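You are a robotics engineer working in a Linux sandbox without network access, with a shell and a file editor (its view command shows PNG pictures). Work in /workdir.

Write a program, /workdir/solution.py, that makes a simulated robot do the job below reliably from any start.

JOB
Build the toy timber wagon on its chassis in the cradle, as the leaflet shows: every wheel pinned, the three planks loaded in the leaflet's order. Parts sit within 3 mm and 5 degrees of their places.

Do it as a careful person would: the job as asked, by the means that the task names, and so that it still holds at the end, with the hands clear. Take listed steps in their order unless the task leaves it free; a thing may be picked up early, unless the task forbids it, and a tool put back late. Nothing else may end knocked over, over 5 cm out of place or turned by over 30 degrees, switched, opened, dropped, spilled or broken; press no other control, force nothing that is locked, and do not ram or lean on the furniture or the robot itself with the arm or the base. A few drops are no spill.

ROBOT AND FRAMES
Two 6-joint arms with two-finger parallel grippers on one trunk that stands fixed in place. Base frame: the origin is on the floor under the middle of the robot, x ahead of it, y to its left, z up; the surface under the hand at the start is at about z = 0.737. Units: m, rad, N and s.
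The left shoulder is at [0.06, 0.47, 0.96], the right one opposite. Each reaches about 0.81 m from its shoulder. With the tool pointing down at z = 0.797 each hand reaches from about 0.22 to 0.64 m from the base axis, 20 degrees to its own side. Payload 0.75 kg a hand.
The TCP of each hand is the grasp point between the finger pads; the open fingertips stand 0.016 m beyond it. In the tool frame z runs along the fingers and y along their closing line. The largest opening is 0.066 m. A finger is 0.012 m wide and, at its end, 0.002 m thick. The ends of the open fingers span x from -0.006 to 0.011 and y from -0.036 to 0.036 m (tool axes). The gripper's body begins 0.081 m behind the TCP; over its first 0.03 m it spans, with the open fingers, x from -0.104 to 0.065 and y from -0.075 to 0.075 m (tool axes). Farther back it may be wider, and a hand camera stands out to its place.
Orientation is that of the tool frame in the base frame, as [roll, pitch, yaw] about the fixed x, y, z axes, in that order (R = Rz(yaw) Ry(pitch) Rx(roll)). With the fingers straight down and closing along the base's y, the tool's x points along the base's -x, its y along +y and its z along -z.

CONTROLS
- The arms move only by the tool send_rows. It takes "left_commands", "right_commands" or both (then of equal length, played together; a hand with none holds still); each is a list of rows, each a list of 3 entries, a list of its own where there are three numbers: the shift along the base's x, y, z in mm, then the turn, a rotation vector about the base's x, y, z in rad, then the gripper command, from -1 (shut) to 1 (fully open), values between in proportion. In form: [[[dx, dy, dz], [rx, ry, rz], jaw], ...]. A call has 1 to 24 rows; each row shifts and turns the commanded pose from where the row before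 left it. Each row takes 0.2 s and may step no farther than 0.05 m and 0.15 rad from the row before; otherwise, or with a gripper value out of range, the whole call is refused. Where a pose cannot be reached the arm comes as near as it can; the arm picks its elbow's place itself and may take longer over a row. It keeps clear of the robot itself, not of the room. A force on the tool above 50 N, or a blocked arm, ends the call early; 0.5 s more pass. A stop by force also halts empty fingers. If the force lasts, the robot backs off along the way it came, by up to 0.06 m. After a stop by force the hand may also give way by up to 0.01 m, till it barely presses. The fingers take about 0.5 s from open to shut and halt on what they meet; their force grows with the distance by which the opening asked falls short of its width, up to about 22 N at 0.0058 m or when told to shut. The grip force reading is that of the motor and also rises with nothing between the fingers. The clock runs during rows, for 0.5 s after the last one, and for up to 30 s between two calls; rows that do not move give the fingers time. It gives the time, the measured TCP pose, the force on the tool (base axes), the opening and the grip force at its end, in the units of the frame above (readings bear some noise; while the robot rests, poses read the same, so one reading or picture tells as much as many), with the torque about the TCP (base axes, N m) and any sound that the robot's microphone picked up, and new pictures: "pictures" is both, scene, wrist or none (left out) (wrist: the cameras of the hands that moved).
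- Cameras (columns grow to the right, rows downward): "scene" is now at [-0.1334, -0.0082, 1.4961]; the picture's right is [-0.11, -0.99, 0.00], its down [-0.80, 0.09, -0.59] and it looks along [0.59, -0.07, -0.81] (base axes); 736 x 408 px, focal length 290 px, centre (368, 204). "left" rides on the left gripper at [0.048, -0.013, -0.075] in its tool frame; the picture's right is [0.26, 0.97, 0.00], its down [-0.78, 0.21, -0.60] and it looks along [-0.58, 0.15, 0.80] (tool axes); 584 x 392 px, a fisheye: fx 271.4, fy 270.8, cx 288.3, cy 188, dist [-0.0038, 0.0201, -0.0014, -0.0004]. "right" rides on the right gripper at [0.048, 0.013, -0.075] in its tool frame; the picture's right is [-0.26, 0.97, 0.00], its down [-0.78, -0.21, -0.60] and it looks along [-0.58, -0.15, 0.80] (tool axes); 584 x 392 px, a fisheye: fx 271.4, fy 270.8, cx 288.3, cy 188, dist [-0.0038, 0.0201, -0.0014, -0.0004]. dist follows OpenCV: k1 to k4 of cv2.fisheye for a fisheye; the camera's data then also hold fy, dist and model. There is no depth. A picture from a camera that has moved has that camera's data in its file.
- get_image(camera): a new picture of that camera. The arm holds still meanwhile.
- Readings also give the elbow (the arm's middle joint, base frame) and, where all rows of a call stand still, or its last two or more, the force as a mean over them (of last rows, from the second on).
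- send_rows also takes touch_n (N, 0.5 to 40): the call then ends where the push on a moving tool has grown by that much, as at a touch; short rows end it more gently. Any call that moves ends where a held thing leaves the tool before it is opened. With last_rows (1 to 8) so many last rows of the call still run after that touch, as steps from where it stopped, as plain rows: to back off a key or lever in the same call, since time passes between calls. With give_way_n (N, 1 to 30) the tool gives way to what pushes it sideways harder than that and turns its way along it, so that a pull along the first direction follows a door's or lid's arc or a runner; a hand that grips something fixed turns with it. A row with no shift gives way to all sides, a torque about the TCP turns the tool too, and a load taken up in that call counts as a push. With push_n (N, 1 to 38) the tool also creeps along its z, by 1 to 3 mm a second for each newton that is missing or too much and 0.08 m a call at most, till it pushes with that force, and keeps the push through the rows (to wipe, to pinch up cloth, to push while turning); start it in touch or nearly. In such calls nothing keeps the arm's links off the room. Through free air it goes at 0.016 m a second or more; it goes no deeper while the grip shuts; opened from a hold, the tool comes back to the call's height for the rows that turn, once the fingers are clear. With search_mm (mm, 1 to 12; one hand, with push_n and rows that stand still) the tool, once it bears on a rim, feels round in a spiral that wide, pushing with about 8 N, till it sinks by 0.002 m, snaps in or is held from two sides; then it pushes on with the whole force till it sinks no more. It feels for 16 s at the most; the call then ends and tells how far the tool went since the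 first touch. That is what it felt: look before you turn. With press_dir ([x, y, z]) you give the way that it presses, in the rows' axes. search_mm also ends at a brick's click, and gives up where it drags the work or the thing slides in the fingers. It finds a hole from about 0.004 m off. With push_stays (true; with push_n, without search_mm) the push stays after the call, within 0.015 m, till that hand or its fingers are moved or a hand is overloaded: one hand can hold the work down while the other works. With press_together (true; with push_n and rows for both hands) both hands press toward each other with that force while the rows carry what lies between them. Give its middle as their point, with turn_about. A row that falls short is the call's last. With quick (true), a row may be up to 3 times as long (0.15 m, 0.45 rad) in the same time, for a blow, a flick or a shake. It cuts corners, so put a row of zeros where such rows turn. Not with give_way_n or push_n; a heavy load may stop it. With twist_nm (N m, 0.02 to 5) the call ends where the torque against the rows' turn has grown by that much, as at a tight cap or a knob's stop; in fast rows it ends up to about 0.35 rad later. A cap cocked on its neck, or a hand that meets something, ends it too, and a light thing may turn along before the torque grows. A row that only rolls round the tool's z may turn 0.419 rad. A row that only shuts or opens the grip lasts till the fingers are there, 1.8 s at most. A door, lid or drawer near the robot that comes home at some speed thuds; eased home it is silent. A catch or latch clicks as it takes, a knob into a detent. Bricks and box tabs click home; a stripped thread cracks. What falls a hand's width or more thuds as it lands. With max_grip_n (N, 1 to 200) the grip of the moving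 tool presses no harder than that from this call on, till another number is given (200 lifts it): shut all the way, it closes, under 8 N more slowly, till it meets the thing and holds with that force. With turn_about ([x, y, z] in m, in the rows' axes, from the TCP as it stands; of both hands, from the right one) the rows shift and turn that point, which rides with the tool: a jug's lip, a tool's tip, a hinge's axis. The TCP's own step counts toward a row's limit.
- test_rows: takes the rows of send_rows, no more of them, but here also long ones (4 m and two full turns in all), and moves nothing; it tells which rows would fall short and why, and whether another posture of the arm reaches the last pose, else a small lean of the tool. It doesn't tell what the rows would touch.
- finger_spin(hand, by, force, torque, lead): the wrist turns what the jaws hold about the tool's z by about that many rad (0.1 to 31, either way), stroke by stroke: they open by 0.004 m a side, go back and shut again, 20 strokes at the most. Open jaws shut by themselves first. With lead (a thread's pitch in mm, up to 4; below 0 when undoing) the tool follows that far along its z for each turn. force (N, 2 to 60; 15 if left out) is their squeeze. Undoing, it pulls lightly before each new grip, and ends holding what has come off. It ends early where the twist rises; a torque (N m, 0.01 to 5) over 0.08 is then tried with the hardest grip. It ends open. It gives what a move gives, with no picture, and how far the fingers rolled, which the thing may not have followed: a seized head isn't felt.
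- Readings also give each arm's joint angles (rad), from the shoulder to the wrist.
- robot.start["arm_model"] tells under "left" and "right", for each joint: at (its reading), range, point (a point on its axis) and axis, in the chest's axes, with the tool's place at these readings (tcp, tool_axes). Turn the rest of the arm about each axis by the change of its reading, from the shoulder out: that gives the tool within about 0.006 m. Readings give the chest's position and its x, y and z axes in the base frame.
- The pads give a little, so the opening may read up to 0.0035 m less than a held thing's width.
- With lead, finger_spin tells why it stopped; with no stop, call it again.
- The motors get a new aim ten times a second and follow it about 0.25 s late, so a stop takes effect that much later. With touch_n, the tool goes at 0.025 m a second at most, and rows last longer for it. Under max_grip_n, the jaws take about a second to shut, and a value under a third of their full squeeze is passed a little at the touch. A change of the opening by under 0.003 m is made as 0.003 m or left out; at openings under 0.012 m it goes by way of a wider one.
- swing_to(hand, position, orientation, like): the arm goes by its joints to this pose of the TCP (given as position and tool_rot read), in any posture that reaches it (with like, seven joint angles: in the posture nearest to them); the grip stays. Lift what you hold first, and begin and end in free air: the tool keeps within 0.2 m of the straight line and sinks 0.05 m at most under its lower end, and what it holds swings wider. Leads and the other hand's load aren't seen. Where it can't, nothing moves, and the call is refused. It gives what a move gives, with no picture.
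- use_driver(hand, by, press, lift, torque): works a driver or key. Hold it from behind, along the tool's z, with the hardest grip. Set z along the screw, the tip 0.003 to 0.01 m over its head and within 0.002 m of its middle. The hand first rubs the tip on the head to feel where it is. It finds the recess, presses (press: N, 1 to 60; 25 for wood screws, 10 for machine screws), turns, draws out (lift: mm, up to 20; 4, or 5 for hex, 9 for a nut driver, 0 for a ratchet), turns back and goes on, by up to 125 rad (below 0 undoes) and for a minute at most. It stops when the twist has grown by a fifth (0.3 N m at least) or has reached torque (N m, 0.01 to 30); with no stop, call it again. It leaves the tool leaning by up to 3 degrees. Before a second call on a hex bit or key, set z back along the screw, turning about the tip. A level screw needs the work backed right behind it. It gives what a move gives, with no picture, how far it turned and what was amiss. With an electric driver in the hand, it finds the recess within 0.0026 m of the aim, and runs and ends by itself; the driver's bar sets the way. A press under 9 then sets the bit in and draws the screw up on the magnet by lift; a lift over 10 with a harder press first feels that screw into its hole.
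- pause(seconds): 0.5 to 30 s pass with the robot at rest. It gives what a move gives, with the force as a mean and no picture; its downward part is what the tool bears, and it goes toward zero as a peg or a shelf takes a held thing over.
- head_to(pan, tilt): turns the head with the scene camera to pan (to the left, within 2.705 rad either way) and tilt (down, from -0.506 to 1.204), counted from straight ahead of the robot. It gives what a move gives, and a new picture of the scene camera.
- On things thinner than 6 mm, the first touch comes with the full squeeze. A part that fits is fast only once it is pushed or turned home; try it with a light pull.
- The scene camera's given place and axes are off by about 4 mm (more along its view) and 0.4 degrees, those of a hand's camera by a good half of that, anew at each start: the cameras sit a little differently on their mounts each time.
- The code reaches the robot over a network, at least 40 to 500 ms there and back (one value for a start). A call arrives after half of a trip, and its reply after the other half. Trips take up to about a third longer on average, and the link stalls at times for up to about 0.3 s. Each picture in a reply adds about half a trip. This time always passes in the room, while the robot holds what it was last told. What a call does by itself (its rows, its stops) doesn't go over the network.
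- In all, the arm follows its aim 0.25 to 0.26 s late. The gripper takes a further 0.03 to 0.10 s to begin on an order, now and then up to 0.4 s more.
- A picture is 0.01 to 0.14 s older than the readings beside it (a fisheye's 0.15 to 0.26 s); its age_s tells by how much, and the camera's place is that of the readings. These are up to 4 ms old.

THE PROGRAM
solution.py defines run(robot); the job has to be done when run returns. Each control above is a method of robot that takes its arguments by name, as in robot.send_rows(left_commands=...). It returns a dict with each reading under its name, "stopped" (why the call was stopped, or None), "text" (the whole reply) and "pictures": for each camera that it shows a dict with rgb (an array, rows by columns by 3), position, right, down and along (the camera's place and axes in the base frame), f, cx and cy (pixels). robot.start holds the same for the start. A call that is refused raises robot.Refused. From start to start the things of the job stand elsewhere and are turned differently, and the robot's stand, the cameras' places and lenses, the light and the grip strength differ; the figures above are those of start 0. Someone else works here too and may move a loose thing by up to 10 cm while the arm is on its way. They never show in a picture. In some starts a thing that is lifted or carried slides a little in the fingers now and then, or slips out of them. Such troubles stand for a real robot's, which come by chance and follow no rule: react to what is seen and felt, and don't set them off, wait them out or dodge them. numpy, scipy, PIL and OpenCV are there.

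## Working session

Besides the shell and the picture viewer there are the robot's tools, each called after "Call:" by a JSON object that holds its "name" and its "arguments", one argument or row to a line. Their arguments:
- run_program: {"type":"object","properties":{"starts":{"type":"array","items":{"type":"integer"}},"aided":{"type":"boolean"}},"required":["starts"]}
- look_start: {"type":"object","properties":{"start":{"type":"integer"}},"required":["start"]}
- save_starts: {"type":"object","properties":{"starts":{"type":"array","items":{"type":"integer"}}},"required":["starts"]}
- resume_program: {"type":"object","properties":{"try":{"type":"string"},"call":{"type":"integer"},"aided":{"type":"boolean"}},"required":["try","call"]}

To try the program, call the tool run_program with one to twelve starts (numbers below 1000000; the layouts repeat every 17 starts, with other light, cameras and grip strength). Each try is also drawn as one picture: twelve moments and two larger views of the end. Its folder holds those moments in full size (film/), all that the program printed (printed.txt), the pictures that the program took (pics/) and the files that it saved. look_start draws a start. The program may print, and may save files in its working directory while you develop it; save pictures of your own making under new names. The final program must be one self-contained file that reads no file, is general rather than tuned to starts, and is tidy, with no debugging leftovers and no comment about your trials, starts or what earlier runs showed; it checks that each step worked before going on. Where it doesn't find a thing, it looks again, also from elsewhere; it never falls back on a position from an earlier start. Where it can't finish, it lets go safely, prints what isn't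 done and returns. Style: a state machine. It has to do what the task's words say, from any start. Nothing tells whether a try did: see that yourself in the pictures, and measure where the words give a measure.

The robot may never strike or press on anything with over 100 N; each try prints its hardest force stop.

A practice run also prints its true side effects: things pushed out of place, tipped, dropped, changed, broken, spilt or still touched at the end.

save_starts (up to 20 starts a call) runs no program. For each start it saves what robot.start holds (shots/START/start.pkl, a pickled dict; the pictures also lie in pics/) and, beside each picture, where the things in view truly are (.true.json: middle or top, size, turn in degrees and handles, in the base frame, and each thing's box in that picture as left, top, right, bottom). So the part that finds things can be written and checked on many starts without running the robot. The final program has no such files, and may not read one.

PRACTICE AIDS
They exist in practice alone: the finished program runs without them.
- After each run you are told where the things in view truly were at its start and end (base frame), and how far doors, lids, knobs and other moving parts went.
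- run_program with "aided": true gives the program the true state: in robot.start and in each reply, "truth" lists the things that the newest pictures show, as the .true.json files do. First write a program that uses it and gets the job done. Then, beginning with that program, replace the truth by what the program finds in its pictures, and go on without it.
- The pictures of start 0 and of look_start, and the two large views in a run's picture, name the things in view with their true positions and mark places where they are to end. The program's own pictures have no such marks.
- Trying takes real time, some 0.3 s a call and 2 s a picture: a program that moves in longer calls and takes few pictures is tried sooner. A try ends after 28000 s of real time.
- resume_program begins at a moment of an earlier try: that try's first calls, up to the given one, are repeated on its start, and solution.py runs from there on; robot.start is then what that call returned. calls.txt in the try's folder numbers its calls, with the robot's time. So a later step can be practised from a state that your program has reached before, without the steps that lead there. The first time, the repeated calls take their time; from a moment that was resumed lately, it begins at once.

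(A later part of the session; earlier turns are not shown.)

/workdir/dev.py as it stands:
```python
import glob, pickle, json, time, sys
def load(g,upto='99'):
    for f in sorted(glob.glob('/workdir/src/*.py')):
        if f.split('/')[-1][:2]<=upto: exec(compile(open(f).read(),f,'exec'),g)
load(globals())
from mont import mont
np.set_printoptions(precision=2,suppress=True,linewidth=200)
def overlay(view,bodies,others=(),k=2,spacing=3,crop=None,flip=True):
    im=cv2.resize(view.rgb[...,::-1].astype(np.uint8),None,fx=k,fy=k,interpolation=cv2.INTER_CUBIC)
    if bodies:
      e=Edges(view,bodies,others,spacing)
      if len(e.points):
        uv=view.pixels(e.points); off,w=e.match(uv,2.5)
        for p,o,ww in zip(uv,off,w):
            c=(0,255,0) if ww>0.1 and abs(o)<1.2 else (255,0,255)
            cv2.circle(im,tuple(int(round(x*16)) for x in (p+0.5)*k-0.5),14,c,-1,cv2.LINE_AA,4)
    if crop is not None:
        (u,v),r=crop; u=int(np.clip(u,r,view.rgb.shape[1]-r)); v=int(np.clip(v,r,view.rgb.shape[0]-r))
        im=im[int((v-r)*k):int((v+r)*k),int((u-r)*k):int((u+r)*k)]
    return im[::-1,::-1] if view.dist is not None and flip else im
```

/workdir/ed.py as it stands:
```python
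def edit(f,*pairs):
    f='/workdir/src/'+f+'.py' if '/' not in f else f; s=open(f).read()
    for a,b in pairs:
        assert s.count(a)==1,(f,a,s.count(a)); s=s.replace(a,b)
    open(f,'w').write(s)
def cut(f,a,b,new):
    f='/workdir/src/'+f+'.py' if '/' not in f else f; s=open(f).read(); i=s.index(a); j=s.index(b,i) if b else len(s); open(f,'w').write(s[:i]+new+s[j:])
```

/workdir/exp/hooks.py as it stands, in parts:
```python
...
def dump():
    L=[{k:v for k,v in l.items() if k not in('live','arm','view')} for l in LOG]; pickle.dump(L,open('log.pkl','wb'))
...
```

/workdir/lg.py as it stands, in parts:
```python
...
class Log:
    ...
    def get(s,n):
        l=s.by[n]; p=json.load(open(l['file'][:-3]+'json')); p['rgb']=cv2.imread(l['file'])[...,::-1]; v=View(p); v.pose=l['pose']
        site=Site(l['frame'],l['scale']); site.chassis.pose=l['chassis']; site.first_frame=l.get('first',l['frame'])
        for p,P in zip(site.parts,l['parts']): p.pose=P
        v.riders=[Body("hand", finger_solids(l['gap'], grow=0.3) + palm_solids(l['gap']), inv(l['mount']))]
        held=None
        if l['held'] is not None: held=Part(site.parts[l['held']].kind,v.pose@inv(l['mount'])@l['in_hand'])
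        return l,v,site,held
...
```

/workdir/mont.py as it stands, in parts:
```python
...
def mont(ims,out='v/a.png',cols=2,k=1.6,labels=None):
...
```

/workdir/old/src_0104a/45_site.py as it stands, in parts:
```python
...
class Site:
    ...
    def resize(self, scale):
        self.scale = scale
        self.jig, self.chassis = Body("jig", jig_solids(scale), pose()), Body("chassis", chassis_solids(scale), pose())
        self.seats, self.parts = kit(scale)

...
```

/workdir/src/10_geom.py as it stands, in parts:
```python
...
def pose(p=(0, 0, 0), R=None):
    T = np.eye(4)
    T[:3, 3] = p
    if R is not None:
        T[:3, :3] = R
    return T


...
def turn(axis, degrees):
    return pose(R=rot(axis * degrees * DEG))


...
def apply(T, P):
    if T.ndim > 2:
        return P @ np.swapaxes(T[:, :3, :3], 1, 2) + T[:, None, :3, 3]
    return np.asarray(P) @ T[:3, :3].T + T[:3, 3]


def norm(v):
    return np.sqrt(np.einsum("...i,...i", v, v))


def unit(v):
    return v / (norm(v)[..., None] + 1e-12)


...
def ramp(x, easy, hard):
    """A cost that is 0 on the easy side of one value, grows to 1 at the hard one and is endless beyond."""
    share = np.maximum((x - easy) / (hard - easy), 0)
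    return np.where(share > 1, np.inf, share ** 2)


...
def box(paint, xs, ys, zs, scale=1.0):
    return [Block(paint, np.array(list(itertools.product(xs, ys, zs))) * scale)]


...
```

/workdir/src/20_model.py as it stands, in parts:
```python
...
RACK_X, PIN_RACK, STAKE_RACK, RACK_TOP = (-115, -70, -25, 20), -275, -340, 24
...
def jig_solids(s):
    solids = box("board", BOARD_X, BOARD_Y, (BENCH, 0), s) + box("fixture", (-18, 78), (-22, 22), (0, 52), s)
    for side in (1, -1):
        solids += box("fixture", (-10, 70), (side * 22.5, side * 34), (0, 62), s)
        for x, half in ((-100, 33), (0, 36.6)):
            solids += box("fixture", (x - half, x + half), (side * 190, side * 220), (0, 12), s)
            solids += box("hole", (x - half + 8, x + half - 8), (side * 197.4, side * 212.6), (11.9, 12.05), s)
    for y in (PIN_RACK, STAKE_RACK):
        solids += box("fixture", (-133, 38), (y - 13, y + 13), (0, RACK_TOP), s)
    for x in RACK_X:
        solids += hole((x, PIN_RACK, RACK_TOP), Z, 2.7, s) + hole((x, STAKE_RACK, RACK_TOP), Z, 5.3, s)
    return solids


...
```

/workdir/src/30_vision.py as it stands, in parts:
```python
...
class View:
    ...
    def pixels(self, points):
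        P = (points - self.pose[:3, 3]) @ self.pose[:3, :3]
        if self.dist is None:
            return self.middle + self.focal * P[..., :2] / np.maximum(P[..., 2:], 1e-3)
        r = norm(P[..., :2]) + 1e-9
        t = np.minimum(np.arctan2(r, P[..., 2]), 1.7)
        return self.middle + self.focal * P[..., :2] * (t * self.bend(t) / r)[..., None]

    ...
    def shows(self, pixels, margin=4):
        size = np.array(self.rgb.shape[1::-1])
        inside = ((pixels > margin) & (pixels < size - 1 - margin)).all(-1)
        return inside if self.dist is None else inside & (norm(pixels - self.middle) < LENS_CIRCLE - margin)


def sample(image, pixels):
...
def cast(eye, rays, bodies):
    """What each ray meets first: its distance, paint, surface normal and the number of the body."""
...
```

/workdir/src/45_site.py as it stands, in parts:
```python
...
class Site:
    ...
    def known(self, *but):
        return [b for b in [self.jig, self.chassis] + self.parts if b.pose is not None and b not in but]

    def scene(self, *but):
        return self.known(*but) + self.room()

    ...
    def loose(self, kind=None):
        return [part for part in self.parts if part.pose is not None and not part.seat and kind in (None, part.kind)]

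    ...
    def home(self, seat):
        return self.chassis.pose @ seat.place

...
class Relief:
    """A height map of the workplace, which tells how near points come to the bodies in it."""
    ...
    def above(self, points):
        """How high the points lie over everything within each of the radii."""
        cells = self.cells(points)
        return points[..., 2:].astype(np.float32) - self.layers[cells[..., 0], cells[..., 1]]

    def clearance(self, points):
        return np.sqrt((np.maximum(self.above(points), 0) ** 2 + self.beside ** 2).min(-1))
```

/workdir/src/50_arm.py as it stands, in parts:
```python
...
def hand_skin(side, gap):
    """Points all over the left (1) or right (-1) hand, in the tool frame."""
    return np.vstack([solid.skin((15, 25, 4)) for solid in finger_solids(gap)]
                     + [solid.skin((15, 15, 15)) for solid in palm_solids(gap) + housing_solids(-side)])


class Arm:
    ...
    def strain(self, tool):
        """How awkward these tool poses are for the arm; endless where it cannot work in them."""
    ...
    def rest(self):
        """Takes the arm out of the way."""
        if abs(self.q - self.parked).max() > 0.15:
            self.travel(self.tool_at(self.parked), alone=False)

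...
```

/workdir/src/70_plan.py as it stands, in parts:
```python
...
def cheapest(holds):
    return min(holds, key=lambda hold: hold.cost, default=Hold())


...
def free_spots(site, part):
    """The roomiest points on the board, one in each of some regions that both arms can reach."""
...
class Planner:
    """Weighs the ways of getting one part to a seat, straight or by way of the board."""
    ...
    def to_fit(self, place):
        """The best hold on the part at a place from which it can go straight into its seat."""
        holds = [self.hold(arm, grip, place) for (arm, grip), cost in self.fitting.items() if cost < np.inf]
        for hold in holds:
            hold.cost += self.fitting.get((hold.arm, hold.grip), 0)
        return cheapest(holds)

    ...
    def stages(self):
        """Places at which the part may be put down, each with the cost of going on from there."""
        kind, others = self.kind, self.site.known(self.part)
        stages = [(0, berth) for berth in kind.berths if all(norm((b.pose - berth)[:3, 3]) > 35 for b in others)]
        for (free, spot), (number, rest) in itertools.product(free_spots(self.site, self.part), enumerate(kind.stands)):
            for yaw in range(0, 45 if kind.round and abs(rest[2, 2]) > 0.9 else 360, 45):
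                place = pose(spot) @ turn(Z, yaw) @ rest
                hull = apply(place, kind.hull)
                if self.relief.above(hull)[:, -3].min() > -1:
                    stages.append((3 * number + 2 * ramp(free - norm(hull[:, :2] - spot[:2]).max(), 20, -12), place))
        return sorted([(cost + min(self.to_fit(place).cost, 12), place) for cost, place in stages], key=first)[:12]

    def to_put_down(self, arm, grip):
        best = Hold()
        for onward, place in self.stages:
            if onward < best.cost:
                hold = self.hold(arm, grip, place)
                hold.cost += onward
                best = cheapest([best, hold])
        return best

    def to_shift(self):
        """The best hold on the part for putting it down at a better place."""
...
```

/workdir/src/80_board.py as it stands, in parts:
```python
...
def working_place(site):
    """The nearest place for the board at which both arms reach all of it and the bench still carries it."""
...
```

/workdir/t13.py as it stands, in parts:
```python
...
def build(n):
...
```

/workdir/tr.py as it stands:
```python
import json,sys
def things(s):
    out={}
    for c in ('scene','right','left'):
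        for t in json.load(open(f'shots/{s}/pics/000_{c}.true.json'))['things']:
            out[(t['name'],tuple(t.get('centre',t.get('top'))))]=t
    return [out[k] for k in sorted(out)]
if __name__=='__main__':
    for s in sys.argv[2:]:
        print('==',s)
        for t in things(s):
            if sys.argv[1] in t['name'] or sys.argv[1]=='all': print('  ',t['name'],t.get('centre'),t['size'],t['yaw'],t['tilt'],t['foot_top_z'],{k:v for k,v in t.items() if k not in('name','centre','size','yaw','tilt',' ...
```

View /workdir/v/a.png

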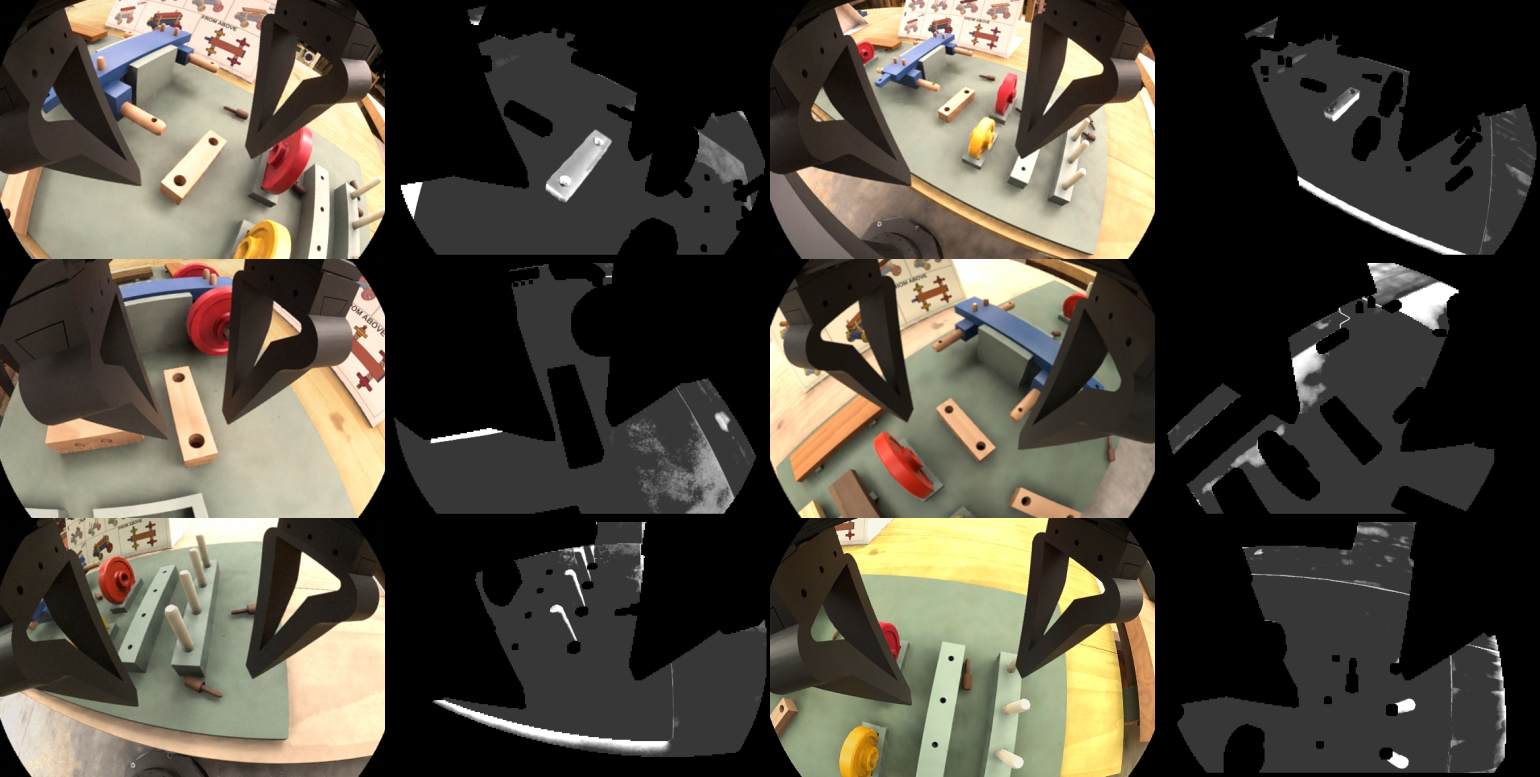

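```bash
cd /workdir && cat bm.py; (time python3 bm.py) 2>&1 | tail -20
```

```text
# benchmark: found at true vs false poses, per kind
from lg import *
import collections
R=collections.defaultdict(list); rng=np.random.default_rng(1); t0=time.time()
for run,top in (('013_start6',650),('013_start15',392),('013_start14',330)):
    g=Log('data/logs/'+run)
    N=[l['n'] for l in g.L if l['n']<top and l['n']>50 and 'file' in l]
    N=[n for n in N if not (run=='013_start6' and 420<n<570)]
    for n in N:
        l,v,site,held=g.get(n)
        st=held is not None and held.name=='stake'
        if not st and rng.random()>0.45: continue
        tool=v.pose@inv(l['mount'])
        if held and not (run=='013_start6' and n in (637,646)):
            f=Fit([v],[held],site.scene(),tool@pose(FINGERTIP-6*Z),[.3,.3,.3,.3,1,.3],2.5).refine((3,2))
            R['held '+held.name].append((f.found,f.count,0,run,n))
        if held: v.riders.append(held.moved(inv(v.pose)@held.pose))
        f=Fit([v],site.known(),site.room(),tool,[1]*3+[.3]*3).refine(); 
        v2=copy.copy(v); v2.pose=pose(rng.normal(0,12,3))@v.pose; f2=Fit([v2],site.known(),site.room(),tool,[1]*3+[.3]*3).refine()
        R['scene'].append((f.found,f.count,f2.found,run,n))
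        for p in site.parts:
            if p.pose is None or norm(p.pose[:3,3]-v.pose[:3,3])>230 or not v.shows(v.pixels(p.pose[:3,3]),30): continue
            if p.name!='stake' and rng.random()>0.35: continue
            P,f=settle(site,[v],p.kind,p.pose,(2,2,.6,2,2,4),p)
            if f.count/max(f.found,.01)<15: continue
            a=rng.random()*6.3; Q=pose(20*np.array([np.cos(a),np.sin(a),0]))@p.pose
            _,f2=settle(site,[v],p.kind,Q,(3,3,.6,2,2,8))
            R[p.name].append((f.found,f.count,f2.found*(f2.count>5),run,n))
for k,r in sorted(R.items()):
    a=np.array([x[:3] for x in r]); print('%-18s n=%3d true'%(k,len(r)),np.percentile(a[:,0],[3,10,25,50]),'false',np.percentile(a[:,2],[50,90,97]),[(x[3][9:],x[4]) for x in sorted(r)[:3]])
print(time.time()-t0)
bolster            n= 24 true [0.88 0.94 0.97 0.99] false [0.23 0.71 0.9 ] [('6', 399), ('15', 356), ('6', 137)]
dark plank         n=  6 true [0.94 0.96 0.99 0.99] false [0.31 0.9  0.97] [('6', 162), ('14', 150), ('14', 148)]
held bolster       n= 14 true [0.94 0.94 0.96 0.98] false [0. 0. 0.] [('6', 108), ('6', 381), ('6', 402)]
held large wheel   n= 20 true [0.79 0.85 0.89 0.9 ] false [0. 0. 0.] [('6', 197), ('6', 203), ('15', 175)]
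held linchpin      n= 22 true [0.86 0.87 0.94 0.98] false [0. 0. 0.] [('15', 319), ('15', 239), ('14', 218)]
held small wheel   n=  8 true [0.77 0.79 0.82 0.87] false [0. 0. 0.] [('6', 145), ('6', 151), ('15', 141)]
held stake         n= 17 true [0.82 0.85 0.89 0.93] false [0. 0. 0.] [('15', 384), ('6', 614), ('15', 381)]
large wheel        n= 23 true [0.8  0.83 0.84 0.9 ] false [0.15 0.68 0.94] [('14', 150), ('6', 145), ('15', 86)]
linchpin           n= 23 true [0.81 0.84 0.92 0.97] false [0.   0.41 0.62] [('6', 252), ('6', 277), ('6', 374)]
pale plank         n=  2 true [1. 1. 1. 1.] false [0.5  0.9  0.97] [('14', 79), ('6', 85)]
reddish plank      n=  1 true [0.83 0.83 0.83 0.83] false [0.28 0.28 0.28] [('14', 79)]
scene              n=159 true [0.78 0.84 0.86 0.89] false [0.18 0.57 0.91] [('15', 331), ('6', 203), ('6', 195)]
small wheel        n= 22 true [0.73 0.84 0.89 0.92] false [0.16 0.43 0.74] [('6', 347), ('6', 343), ('6', 162)]
stake              n= 48 true [0.64 0.72 0.82 0.91] false [0.19 0.47 0.58] [('6', 63), ('14', 91), ('14', 91)]
52.821696043014526

real	0m53.206s
user	0m54.172s
sys	0m0.323s
```

```bash
cd /workdir && cat > t31.py <<'E'
from lg import *
# rectified top view of bearers
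g=Log('data/logs/014_start2'); ims=[]
C=[]
for l in g.L:
    if l['n']>540 and 'file' in l:
        _,v,s,_=g.get(l['n'])
        C.append((l['n'],v,s))
def rect(v,s,xs,ys,z,k=3):
    gx,gy=np.meshgrid(np.arange(xs[1],xs[0],-1/k),np.arange(ys[1],ys[0],-1/k),indexing='ij')
    P=np.stack([gx,gy,gx*0+z],-1)*s.scale; im=np.ascontiguousarray(sample(v.rgb,v.pixels(P))[...,::-1].astype(np.uint8))
    for x in range(-200,200,20):
        if xs[0]<x<xs[1]: r=int((xs[1]-x)*k); cv2.line(im,(0,r),(12,r),(255,0,0),1); cv2.putText(im,str(x),(14,r+4),0,.35,(255,0,0))
    for y in range(100,440,20):
        if ys[0]<y<ys[1]: r=int((ys[1]-y)*k); cv2.line(im,(r,0),(r,12),(255,0,0),1); cv2.putText(im,str(y),(r-10,24),0,.35,(255,0,0))
    return im
def best(c,m=2):
    R=[]
    for n,v,s in C:
        P=np.array(c,float)*s.scale
        if v.shows(v.pixels(P),10).all():
            o=cast(v.pose[:3,3],unit(P-v.pose[:3,3]),v.hand+[p for p in s.parts if p.pose is not None])[3]
            R.append(((o>=0).mean()*500+norm(P-v.pose[:3,3]).mean(),n,v,s))
    return sorted(R,key=first)[:m]
for d,n,v,s in best([(x,y,8) for x in (-8,-107) for y in (255,290,330,370,400)],3): print(d,n); ims.append(rect(v,s,(-140,140),(170,430),8,2))
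for d,n,v,s in best([(x,y,8) for x in (85,107,130) for y in (220,320)],3): print(d,n); ims.append(rect(v,s,(-140,140),(170,430),8,2))
mont(ims,cols=3,k=1)
E
python3 t31.py
```

```text
307.34915851137515 633
357.35858999329565 625
379.7049874246399 847
136.07337111150616 552
145.33836008742523 589
220.87804890293742 577
```

View /workdir/v/a.png

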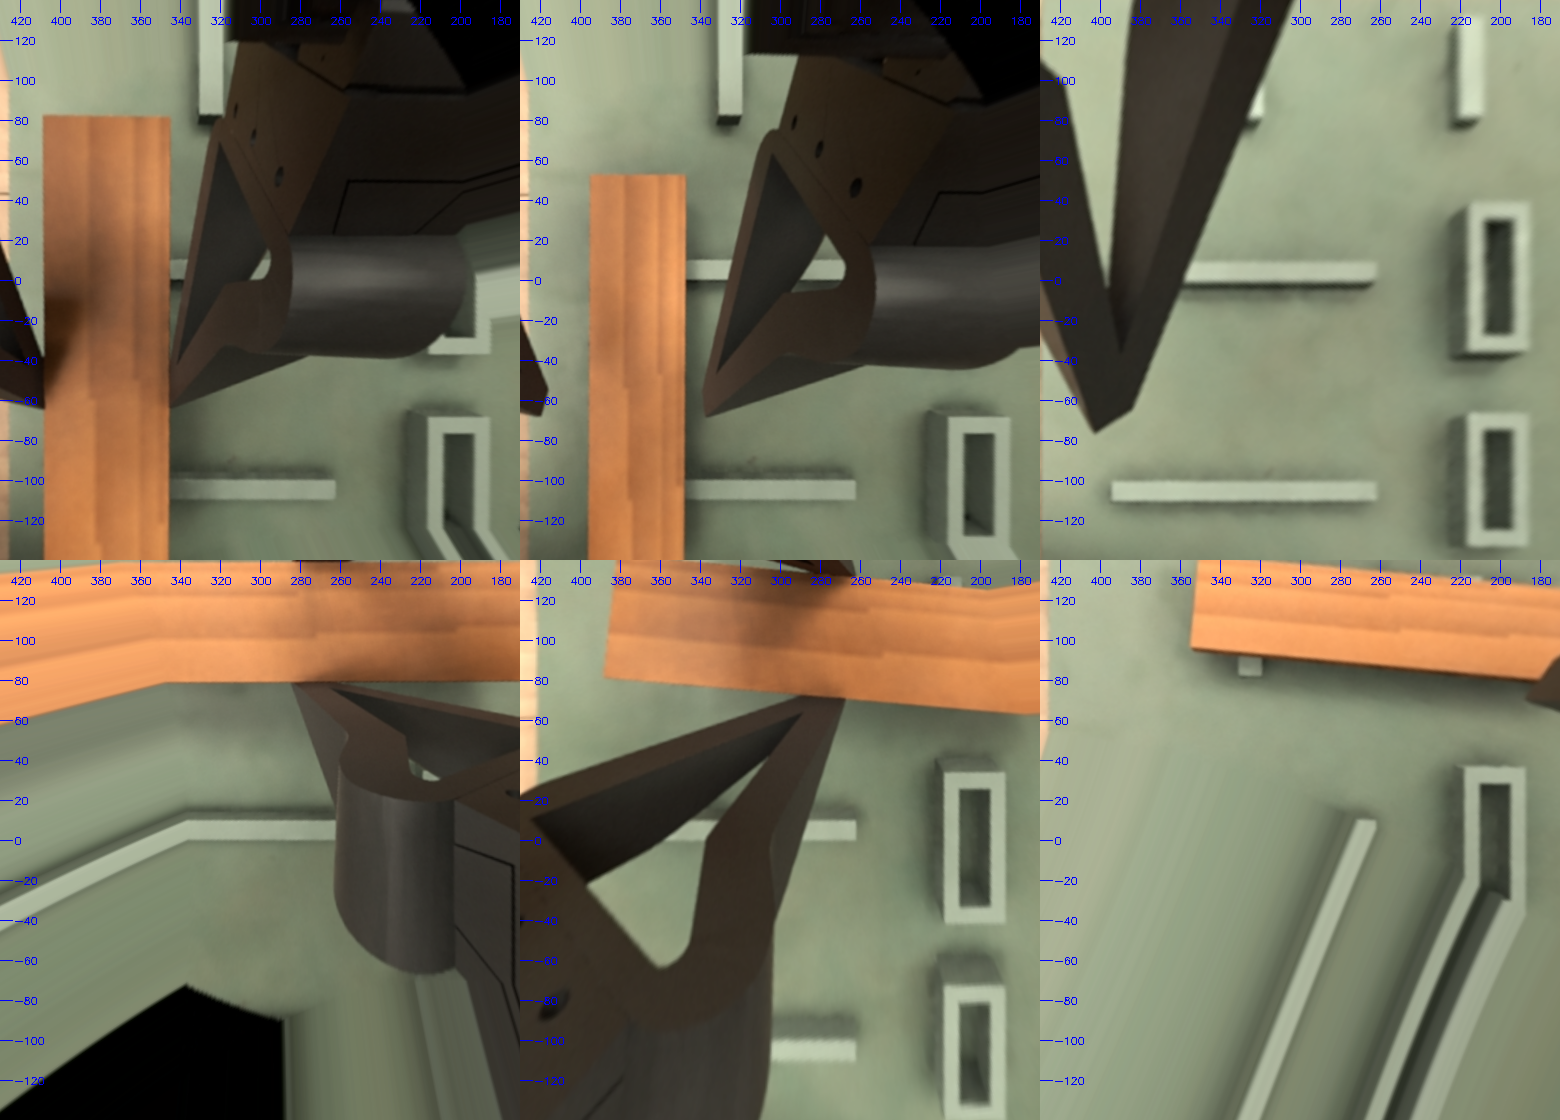

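```bash
cd /workdir && python3 - <<'E'
from ed import *
edit('20_model',("""    for y in (PIN_RACK, STAKE_RACK):
""","""        solids += box("fixture", (side * 55 - 55, side * 55 - 45), (262, 394), (0, 8), s)
        solids += box("fixture", (82, 132), (side * 55 + 264, side * 55 + 276), (0, 8), s)
    for y in (PIN_RACK, STAKE_RACK):
"""))
E
cat t13.py t27.py; python3 lay.py | cut -c1-200 | head -60
```

```text
from sv import *
import sys
import os
V='-v' in sys.argv; XW=float(os.environ.get('XW',999))
def build(n):
    B,s,_=world(n); rep=pickle.load(open(f'shots/{n}/start.pkl','rb'))
    class R: start=rep
    b=Builder(R); site=b.site; site.set_up(level(B[:3,3],heading(B)),s)
    for t in things(n):
        p=apply(inv(B),np.array(t['centre'])*1000); yaw=t['yaw']-heading(B)/DEG
        if 'bols' in t['name']: P=pose((*p[:2],10*s))@turn(Z,yaw)
        elif 'linch' in t['name']: P=pose((*p[:2],5.45*s+(BENCH*s if p[2]<0 else 0)) if t['tilt']==90 else p)@turn(Z,yaw-90)@turn(Y,t['tilt'])@pose((0,0,10*s))
        else: continue
        next(q for q in site.parts if q.pose is None and q.name in t['name']).pose=P
    for p in site.lost(): p.pose=pose((100,-400,5))@turn(Y,90)
    return b
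if __name__=='__main__':
  for n in map(int,[a for a in sys.argv[1:] if a!='-v']):
    b=build(n); site=b.site; out=[]; t0=time.time()
    for k in range(40):
        try:
            st=b.choose()
            if st.__name__=='draw_near': site.frame=working_place(site); site.frame[0,3]=min(site.frame[0,3],max(XW,site.first_frame[0,3]-150)); b.drawn=True; continue
            if st.__name__=='plan': st=b.plan()
            if st.__name__!='pick': break
        except (Setback,ValueError) as e:
            seat=site.empty()[0]; p=site.loose(seat.kind)[0]; out.append('NOWAY %s %s'%(seat.name,p.pose[:3,3].round())); p.pose=site.home(seat); p.seat=seat; seat.part=p; continue
        h=b.hold; part=b.planner.part
        h2=b.planner.at_seat(h.arm,h.grip,b.seat) if b.seat else b.planner.to_put_down(h.arm,h.grip)
        bl=blindness(h.arm,(h2.place@h.grip.pose)[None],h.grip.width,b.planner.marks)[0] if b.seat else 0
        if V: print('%-14s'%part.name,part.pose[:2,3].round(),'->',b.seat.name if b.seat else (h2.place[:3,3].round(),h2.place[:3,2].round(1)),h.arm.side,'%.2f %.2f blind %.2f'%(h.cost,h2.cost,bl),'g',part.kind.grips.index(h.grip),'play %d %d'%(h.opening-h.grip.width,h2.opening-h.grip.width),(h.place@h.grip.pose)[:3,2].round(1),(h2.place@h.grip.pose)[:3,2].round(1))
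        out.append('%s%s%d%s%.0f%s'%(part.name.split()[-1][0],h.arm.side[0].upper(),part.kind.grips.index(h.grip),':' if b.seat else '~',h.cost,'b' if bl>1 else ''))
        part.pose=h2.place
        if b.seat: part.seat=b.seat; b.seat.part=part
    print(n,*out,'%.0fs'%(time.time()-t0),flush=True)
from t13 import *
for n,xy in ((2,(-135,-329)),(11,(140,-195)),(14,(1,-247)),(1,(-122,-340)),(8,(-125,-275)),(13,(9,-290))):
    b=build(n); site=b.site; site.frame=working_place(site)
    for seat,p in zip(site.seats[:4],site.parts[3:7]): p.pose=site.home(seat); p.seat=seat; seat.part=p
    part=min(site.loose(),key=lambda p:norm(p.pose[:2,3]-xy)); P=Planner(site,b.arms,part,site.empty(part.kind)); arm=b.arms[0]
    print(n,'scale %.3f'%site.scale,part.pose[:3,3],part.pose[:3,2],'stages',len(P.stages),'shift %.1f'%P.to_shift().cost)
    R=[]
    for i,g in enumerate(part.kind.grips):
        T=part.pose@part.kind.turns@g.pose; T=T[T[:,2,2]<-0.2]
        if not len(T): continue
        st=arm.strain(T)
        for play in (9,5,3):
            pts=hand_skin(arm.sign,round(g.width+play)); behind=16-pts[:,2]
            room=(P.relief.clearance(apply(T,pts)+np.outer(np.maximum(3.5-behind/8,0),Z))/(1.5+.045*behind))
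            j=np.argmax(room.min(1)-(np.minimum(st,50))/20); R.append((room.min(1)[j]-min(st[j],50)/20,i,play,room.min(1)[j],st[j],pts[room[j].argmin()],T[j,:3,2]))
    for r in sorted(R,key=first,reverse=True)[:4]: print('   g%d play %d room %.2f strain %.1f'%r[1:5],r[5],r[6])
0 [ 0.56  -0.088  0.748] yaw -6.3 k 0.987 P (-162,-61|167) (-32,-245|86 T7) (104,-198|102) (149,-142|82 T121) B (-139,37|108) (-144,130|-14)
1 [ 0.542 -0.001  0.761] yaw -10.9 k 1.013 P (-125,-343|37) (-69,-355|84) (-8,-443|63) (-32,-225|77) B (-135,38|-109) (78,-143|73)
2 [0.437 0.164 0.747] yaw 14.8 k 1.003 P (-166,6|-141) (-137,-337|159) (16,-112|-32) (-48,-371|12) B (-129,127|-163) (-4,123|-3)
3 [ 0.555 -0.015  0.758] yaw 1.1 k 1.048 P (-54,-153|35) (33,-218|102) (51,-361|-90) (91,-291|-107) B (-172,189|91) (-167,-223|97)
4 [ 0.454 -0.093  0.743] yaw -13.7 k 1.039 P (-98,-385|-157) (-104,-353|-116) (43,-255|163) (62,-159|-156) B (-164,19|97) (-133,57|-90)
5 [0.526 0.064 0.758] yaw -0.1 k 1.015 P (-186,-50|-131 T0) (-150,-375|124) (-99,-366|-47) (67,-174|-159) B (-160,-295|56) (-25,139|161)
6 [0.489 0.043 0.753] yaw 5.8 k 1.014 P (-173,-71|44) (-113,-351|-67) (-57,-125|-64) (113,-143|144) B (-115,-106|0) (-63,130|30)
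7 [0.534 0.093 0.759] yaw 5.0 k 1.023 P (-154,-393|-60) (-136,-339|-97) (133,-213|-39) B (-135,126|-104) (-153,-191|-95)
8 [ 0.552 -0.059  0.753] yaw -10.1 k 0.977 P (-163,-311|95) (-182,-33|160 T0) (-129,-287|-80) (-64,-160|108) B (-158,-221|86) (-38,-119|12)
9 [0.507 0.071 0.75 ] yaw 14.7 k 1.015 P (-175,-133|-2) (-128,-67|177) (115,-171|30) (99,-239|167) B (-143,120|119) (-72,-132|154)
10 [ 0.542 -0.066  0.744] yaw 3.0 k 1.017 P (-161,-283|-102) (67,-202|2) (84,-387|61) (116,-133|-139) B (-158,-150|-83) (-113,121|-10)
11 [ 0.52  -0.037  0.752] yaw 5.9 k 1.018 P (-95,-394|72) (-55,-373|-74) (44,-298|179) (92,-237|-140) B (-171,-197|-98) (137,-191|106)
12 [0.504 0.049 0.75 ] yaw -2.4 k 0.993 P (-165,-250|97) (-133,-155|-2) (-6,-393|58) (89,-365|-42) B (-152,83|-53) (-65,143|-171)
13 [0.516 0.096 0.758] yaw 5.2 k 1.043 P (-163,3|110) (-135,-363|-124) (9,-284|-83) (36,-107|75) B (-169,82|105) (-150,-93|152)
14 [ 0.48  -0.044  0.745] yaw -3.3 k 1.026 P (4,-231|-15) (19,-358|-6) (69,-131|9) B (-154,-8|-146) (-37,-122|-7)
15 [ 0.614 -0.05   0.753] yaw -1.2 k 1.037 P (-150,-202|-40) (-145,-166|-74) (-128,-3|128) (120,-232|125) B (-146,87|112) (-137,-132|-171)
16 [0.441 0.112 0.747] yaw 13.9 k 1.009 P (-51,-225|71) (100,-151|155) (90,-299|-136) B (-133,120|-90) (119,-216|-126)
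17 [ 0.56  -0.088  0.748] yaw -6.3 k 0.988 P (-162,-62|167) (-33,-245|87 T7) (104,-198|102) B (-139,37|108) (-144,130|-14)
18 [ 0.542 -0.001  0.761] yaw -10.9 k 1.013 P (-125,-343|37) (-69,-355|84) (-6,-498|109) (-32,-227|77) B (-135,38|-109) (78,-143|73)
19 [0.437 0.164 0.747] yaw 14.8 k 1.003 P (-166,6|-141) (-137,-337|159) (16,-112|-32) (-48,-371|12) B (-129,127|-163) (-4,123|-3)
34 [ 0.56  -0.088  0.748] yaw -6.3 k 0.987 P (-164,-61|167) (-33,-245|87 T7) (104,-197|102) B (-139,37|108) (-144,130|-14)
35 [ 0.542 -0.001  0.761] yaw -10.9 k 1.013 P (-125,-343|37) (-69,-355|84) (-10,-448|-88) (-32,-227|77) B (-135,38|-109) (78,-143|73)
dark toy plank [-47.505 276.133  14.187] [ 41.548 181.394  11.147]
large wheel [  -0.28  -194.776   36.481] [71.949 71.949 26.348]
large wheel [  0.28  194.776  36.481] [71.949 71.949 26.348]
pale toy plank [-47.617 350.552  14.187] [ 41.548 181.394  11.147]
small wheel [ -95.066 -195.112   28.374] [56.749 56.749 26.348]
small wheel [-95.626 195.336  28.374] [56.749 56.749 26.348]
wagon stake [-110.397 -323.247   39.521] [ 9.12   9.12  60.802]
wagon stake [ -67.537 -323.582   39.521] [ 9.12   9.12  60.802]
wagon stake [ -24.676 -323.918   39.521] [ 9.12   9.12  60.802]
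wagon stake [  18.185 -324.254   39.521] [ 9.12   9.12  60.802]
dark toy plank [-47.097 276.357  13.363] [ 41.999 181.361  11.454]
large wheel [  0.005 195.239  36.272] [71.59  71.59  26.727]
large wheel [  -0.005 -195.239   36.272] [71.59  71.59  26.727]
pale toy plank [-47.548 350.833  13.363] [ 41.999 181.361  11.454]
small wheel [-95.467 195.199  28.636] [56.317 56.317 26.727]
small wheel [ -95.458 -194.324   28.636] [56.317 56.317 26.727]
wagon stake [-109.433 -322.936   39.136] [ 9.545  9.545 61.09 ]
wagon stake [ -66.488 -323.777   39.136] [ 9.545  9.545 61.09 ]
wagon stake [ -24.478 -323.645   39.136] [ 9.545  9.545 61.09 ]
wagon stake [  18.487 -323.532   39.136] [ 9.545  9.545 61.09 ]
dark toy plank [-47.39  276.036  13.312] [ 41.985 180.228  11.264]
large wheel [  -0.252 -195.045   35.841] [71.682 71.682 26.625]
large wheel [  0.252 195.045  35.841] [71.682 71.682 26.625]
pale toy plank [-48.165 350.779  13.312] [ 41.985 180.228  11.264]
small wheel [ -95.046 -194.175   27.649] [56.321 56.321 26.625]
small wheel [-95.55  195.736  27.649] [56.321 56.321 26.625]
wagon stake [-109.531 -323.623   38.913] [ 9.216  9.216 60.417]
wagon stake [ -66.939 -323.351   38.913] [ 9.216  9.216 60.417]
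wagon stake [ -24.348 -323.078   38.913] [ 9.216  9.216 60.417]
wagon stake [  19.252 -322.626   38.913] [ 9.216  9.216 60.417]
```

```bash
cd /workdir && cat > mc.py <<'E'
# Monte-Carlo: can a randomly lying part be picked at all?  mc.py kind n [layout]
from t13 import *
name,N=sys.argv[1],int(sys.argv[2]); lay=int(sys.argv[3]) if len(sys.argv)>3 else 13
b=build(lay); site=b.site; site.frame=working_place(site); rng=np.random.default_rng(3)
for seat in site.seats:
    if name in seat.kind.name: break
    p=site.loose(seat.kind)[0]; p.pose=site.home(seat); p.seat=seat; seat.part=p
kind=seat.kind; part=site.loose(kind)[0]
for p in site.loose():
    if not p.kind.berths and p is not part: p.pose=None
P=Planner(site,b.arms,part,[seat]); flat=Relief(site.scene(part),1,(0,)); bad=[]; ok=[]; t0=time.time()
ys=(-430,-60) if 'pin' in name else (-430,430)
while len(bad)+len(ok)<N:
    r=rng.choice(len(kind.rests)) if name in('bolster',) else {'wheel':2}.get(name.split()[-1],0)
    if name=='bolster' and r==1: continue
    T=pose((rng.uniform(-180,150)*site.scale,rng.uniform(*ys)*site.scale,0))@turn(Z,rng.uniform(0,360))@kind.rests[r]
    pts=apply(T,np.vstack([kind.hull*f for f in (1,.7,.4)]))
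    if flat.above(pts).min()<-0.6 or (pts[:,2]-flat.above(pts)[:,0]).max()>1: continue
    if 'pin' in name and P.relief.above(pts)[:,-1].min()>-1: continue
    part.pose=T; h=P.to_fit(T); f=h.cost<6
    if not f: h=cheapest([h,P.to_shift()])
    (ok if h.cost<np.inf else bad).append((T,h.cost,r,f))
print(name,'bad %d of %d'%(len(bad),N),'direct',sum(o[3] for o in ok),'cost pct',np.percentile([o[1] for o in ok],(50,75,90,97)),'%.0fs'%(time.time()-t0))
im=cv2.cvtColor(np.uint8(np.clip(flat.layers[...,0]*2+60,0,255)),cv2.COLOR_GRAY2BGR); k=1.5; im=cv2.resize(im,None,fx=k,fy=k)
for L in (ok,bad):
    for T,c,r,f in L:
        col=(0,0,255) if c==np.inf else (0,255,0) if c<5 else (0,255,255) if c<10 else (255,0,255)
        cv2.polylines(im,[cv2.convexHull(np.int32((apply(T,kind.hull)[:,:2]-flat.CORNER)[:,::-1]*k))],True,col,1)
cv2.imwrite('v/%s.png'%(sys.argv[4] if len(sys.argv)>4 else 'a'),im[int(310*k):int(700*k),int(200*k):int(1120*k)][::-1,::-1])
pickle.dump([x[0] for x in bad],open('data/bad.pkl','wb'))
E
export OMP_NUM_THREADS=1 OPENBLAS_NUM_THREADS=1; python3 mc.py linchpin 250 13 p & python3 mc.py bolster 150 13 b; wait; python3 -c "
import cv2,numpy as np; cv2.imwrite('v/a.png',np.vstack([cv2.imread('v/p.png'),cv2.imread('v/b.png')]))"
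```

```text
bolster bad 109 of 150 direct 24 cost pct [1.227 2.553 3.703 4.142] 8s
linchpin bad 13 of 250 direct 130 cost pct [2.201 3.429 4.611 5.669] 22s
```

View /workdir/v/a.png

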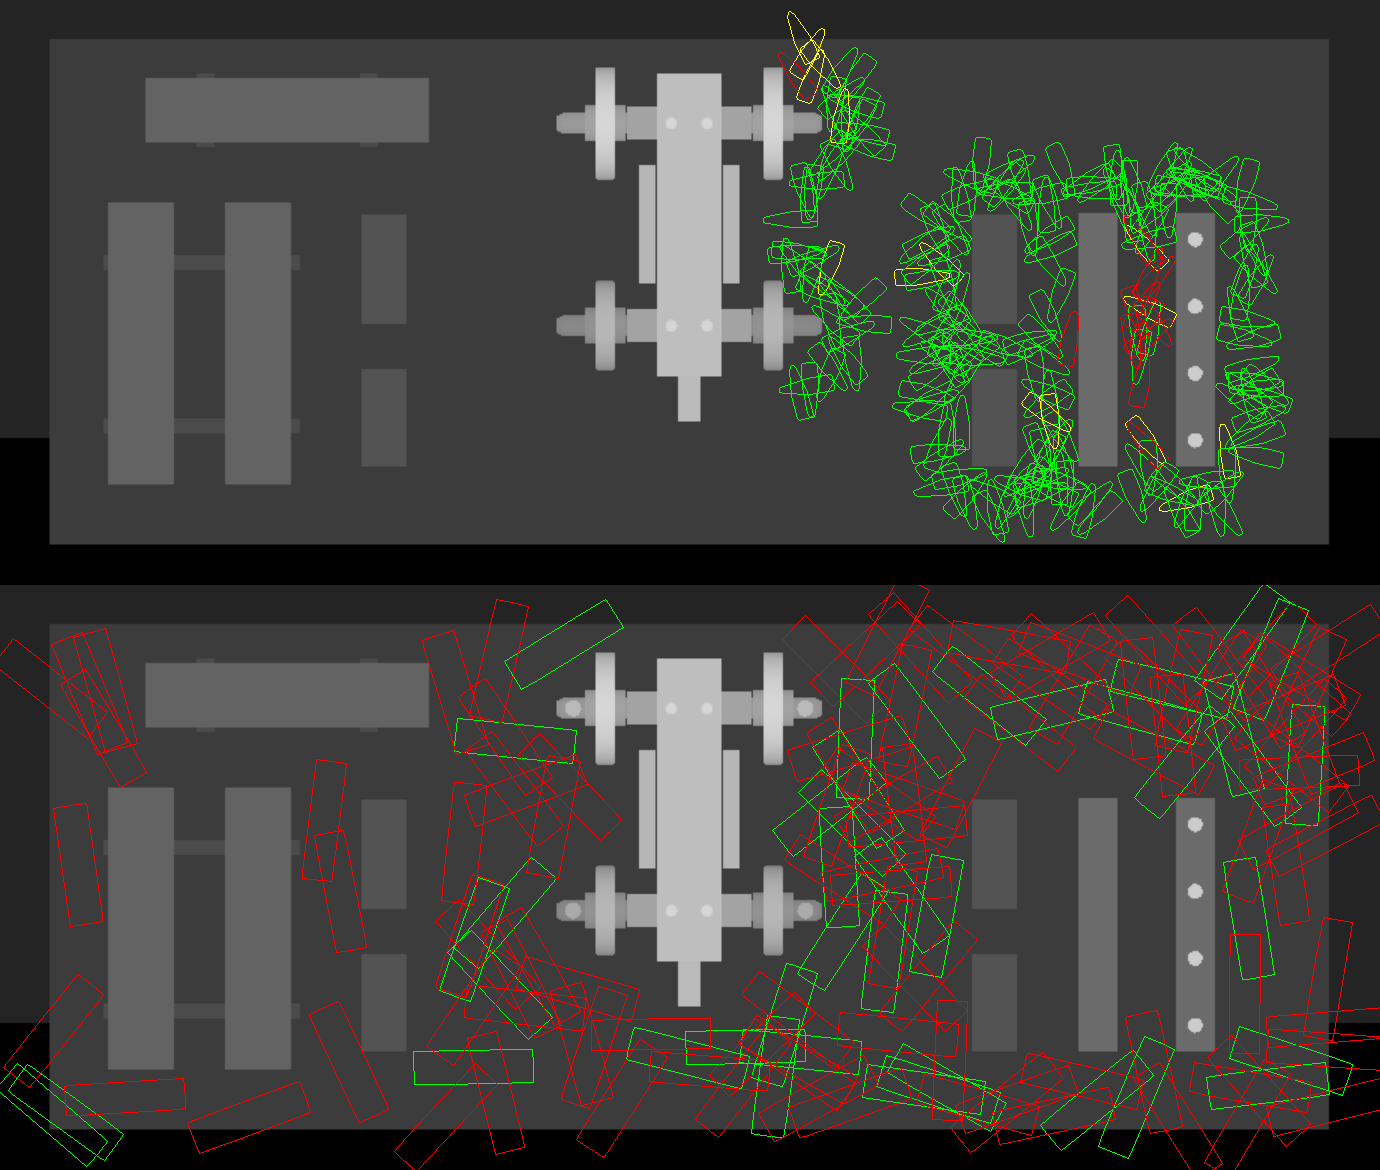

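```bash
cd /workdir && python3 - <<'E'
from ed import *
cut('70_plan','        kind, others = self.kind, self.site.known(self.part)\n','    def to_put_down','''        kind, others, stages = self.kind, self.site.known(self.part), []
        berths = [(0, berth) for berth in kind.berths if all(norm((b.pose - berth)[:3, 3]) > 35 for b in others)]
        for places in [berths] + [self.on_board(rest, 3 * number) for number, rest in enumerate(kind.stands)]:
            stages += sorted([(cost + min(self.to_fit(place).cost, 12), place) for cost, place in places], key=first)[:12]
        return sorted(stages, key=first)

    def on_board(self, rest, cost):
        """Places for the part on the free spots of the board, with the cost of how tight they are."""
        for free, spot in free_spots(self.site, self.part):
            for yaw in range(0, 45 if self.kind.round and abs(rest[2, 2]) > 0.9 else 360, 45):
                place = pose(spot) @ turn(Z, yaw) @ rest
                hull = apply(place, self.kind.hull)
                if self.relief.above(hull)[:, -3].min() > -1:
                    yield cost + 2 * ramp(free - norm(hull[:, :2] - spot[:2]).max(), 20, -12), place

''')
E
cat >> mc.py <<'E'
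if os.environ.get('WHY'):
  for T0,_,r,_ in bad[:int(os.environ['WHY'])]:
    R=[]; print(T0[:3,3],T0[:3,2],'rest',r)
    for arm in b.arms:
      for i,g in enumerate(kind.grips):
        T=T0@kind.turns@g.pose; T=T[T[:,2,2]<-0.2]
        if not len(T): continue
        st=arm.strain(T)
        for play in (5,):
            pts=hand_skin(arm.sign,round(g.width+play)); behind=16-pts[:,2]
            room=(P.relief.clearance(apply(T,pts)+np.outer(np.maximum(3.5-behind/8,0),Z))/(1.5+.045*behind))
            j=np.argmax(room.min(1)-(np.minimum(st,50))/20); R.append((room.min(1)[j]-min(st[j],50)/20,arm.side[0],i,play,room.min(1)[j],st[j],pts[room[j].argmin()],T[j,:3,2]))
    for r in sorted(R,key=first,reverse=True)[:2]: print('   %s g%d play %d room %.2f strain %.1f'%r[1:6],r[6],r[7])
E
export OMP_NUM_THREADS=1 OPENBLAS_NUM_THREADS=1; WHY=13 python3 mc.py linchpin 250 13 p > /tmp/p.txt & WHY=8 python3 mc.py bolster 150 13 b; wait; cat /tmp/p.txt
```

```text
bolster bad 6 of 150 direct 24 cost pct [5.125 6.011 7.484 8.606] 11s
[25.61  91.177  9.919] [-0. -0. -1.] rest 3
   l g75 play 5 room 3.70 strain 0.0 [-1.2 17.5 16. ] [-0.063 -0.336 -0.94 ]
   l g76 play 5 room 3.70 strain 0.0 [-1.2 17.5 16. ] [-0.063 -0.336 -0.94 ]
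[ -92.776 -369.889   10.911] [-0.006 -1.     0.   ] rest 2
   r g65 play 5 room 1.20 strain 0.0 [-3.694 20.547  8.824] [ 0.002  0.342 -0.94 ]
   r g86 play 5 room 1.20 strain 0.0 [-3.694 20.547  8.824] [ 0.002  0.342 -0.94 ]
[ 146.148 -131.595    9.919] [ 0.  0. -1.] rest 3
   r g66 play 5 room 6.64 strain inf [ 8.8 15.  16. ] [-0.23   0.118 -0.966]
   l g66 play 5 room 6.64 strain inf [ 8.8 15.  16. ] [-0.23   0.118 -0.966]
[-177.265 -325.278   10.911] [ 0.529 -0.848  0.   ] rest 2
   r g78 play 5 room 7.25 strain inf [  8.8 -12.5  16. ] [ 0.22   0.137 -0.966]
   l g78 play 5 room 7.25 strain inf [  8.8 -12.5  16. ] [ 0.22   0.137 -0.966]
[45.292 80.062 10.911] [-0.69   0.724  0.   ] rest 2
   l g64 play 5 room 2.06 strain 0.1 [  6.243 -34.259 -23.471] [ 0.236 -0.248 -0.94 ]
   l g87 play 5 room 2.06 strain 0.1 [  6.243 -34.259 -23.471] [ 0.236 -0.248 -0.94 ]
[ 134.209 -117.043    9.919] [-0. -0. -1.] rest 3
   r g76 play 5 room 3.70 strain 1.4 [-1.2 17.5 16. ] [ 0.25   0.234 -0.94 ]
   r g75 play 5 room 3.70 strain 1.4 [-1.2 17.5 16. ] [ 0.25   0.234 -0.94 ]
linchpin bad 13 of 250 direct 130 cost pct [2.201 3.429 4.611 5.669] 22s
[ -49.913 -298.493    5.406] [-0.578  0.816  0.   ] rest 0
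   r g30 play 5 room 0.26 strain 0.1 [ 14.635  18.688 -12.706] [ 0.013 -0.308 -0.951]
   r g31 play 5 room 0.22 strain 0.1 [12.447 14.118 -1.941] [-0.142 -0.1   -0.985]
[ -11.067 -303.051    5.406] [-0.916  0.401  0.   ] rest 0
   r g36 play 5 room 0.26 strain 0.0 [ 14.635  18.688 -12.706] [ 0.17  -0.257 -0.951]
   r g31 play 5 room 0.10 strain 0.1 [ -9.929 -17.165  -9.118] [-0.07  -0.159 -0.985]
[ -27.164 -303.802    5.406] [0.818 0.575 0.   ] rest 0
   r g12 play 5 room 0.00 strain 0.0 [-9.929 10.347 -9.118] [-0.28  -0.197 -0.94 ]
   r g13 play 5 room 0.00 strain 0.0 [-9.929 10.347 -9.118] [-0.212 -0.149 -0.966]
[ -19.874 -294.522    5.406] [0.936 0.352 0.   ] rest 0
   r g12 play 5 room 0.00 strain 0.0 [-9.929 10.347 -9.118] [-0.32 -0.12 -0.94]
   r g13 play 5 room 0.00 strain 0.0 [-9.929 10.347 -9.118] [-0.242 -0.091 -0.966]
[122.577 -76.366   5.406] [-0.801 -0.599  0.   ] rest 0
   r g2 play 5 room 0.00 strain 0.1 [-22.4  13.7 -45. ] [ 0.838  0.06  -0.542]
   r g9 play 5 room 0.00 strain 0.1 [-1.2  8.  16. ] [ 0.294  0.788 -0.542]
[ -27.577 -307.8      5.406] [ 0.877 -0.481  0.   ] rest 0
   r g28 play 5 room 0.00 strain 0.0 [-12.424  23.518 -16.294] [-0.24  -0.438 -0.866]
   r g12 play 5 room 0.00 strain 0.0 [-11.176 -10.682 -12.706] [-0.221  0.308 -0.925]
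[ -55.242 -251.826    5.406] [-0.984  0.179  0.   ] rest 0
   r g40 play 5 room 0.00 strain 0.0 [-9.929 -7.347 -9.118] [-0.225  0.211 -0.951]
   r g34 play 5 room 0.00 strain 0.0 [-9.929 -7.347 -9.118] [-0.225  0.211 -0.951]
[ -82.777 -299.273    5.406] [-0.981  0.193  0.   ] rest 0
   r g40 play 5 room 0.00 strain 0.0 [-11.176 -18.688 -12.706] [-0.222  0.215 -0.951]
   r g34 play 5 room 0.00 strain 0.0 [-11.176 -18.688 -12.706] [-0.222  0.215 -0.951]
[ -12.148 -303.93     5.406] [-0.74   0.672  0.   ] rest 0
   r g27 play 5 room 0.00 strain 0.0 [-11.176  23.182 -12.706] [-0.23  -0.253 -0.94 ]
   r g40 play 5 room 0.00 strain 0.0 [-16.165   9.024 -27.059] [ 0.03   0.419 -0.908]
[  12.331 -305.508    5.406] [-0.841 -0.541  0.   ] rest 0
   r g39 play 5 room 0.23 strain 1.5 [ 11.718 -12.594   1.647] [-0.554  0.382 -0.74 ]
   r g34 play 5 room 0.19 strain 1.3 [ 13.906 -17.165  -9.118] [-0.554  0.382 -0.74 ]
[ -31.629 -297.148    5.406] [-0.841  0.54   0.   ] rest 0
   r g38 play 5 room 0.22 strain 0.0 [13.906 17.165 -9.118] [-0.094 -0.146 -0.985]
   r g39 play 5 room 0.22 strain 0.1 [12.447 14.118 -1.941] [-0.308 -0.001 -0.951]
[-123.126 -309.996    5.406] [-0.754 -0.657  0.   ] rest 0
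   r g31 play 5 room 0.10 strain 0.5 [-9.929 17.165 -9.118] [-0.114  0.131 -0.985]
   r g20 play 5 room 0.00 strain 0.0 [-12.424  11.018 -16.294] [-0.377 -0.329 -0.866]
[ -38.011 -293.844    5.406] [0.986 0.166 0.   ] rest 0
   r g12 play 5 room 0.00 strain 0.0 [-9.929 10.347 -9.118] [-0.337 -0.057 -0.94 ]
   r g11 play 5 room 0.00 strain 0.0 [-12.424  11.018 -16.294] [-0.463 -0.078 -0.883]
```

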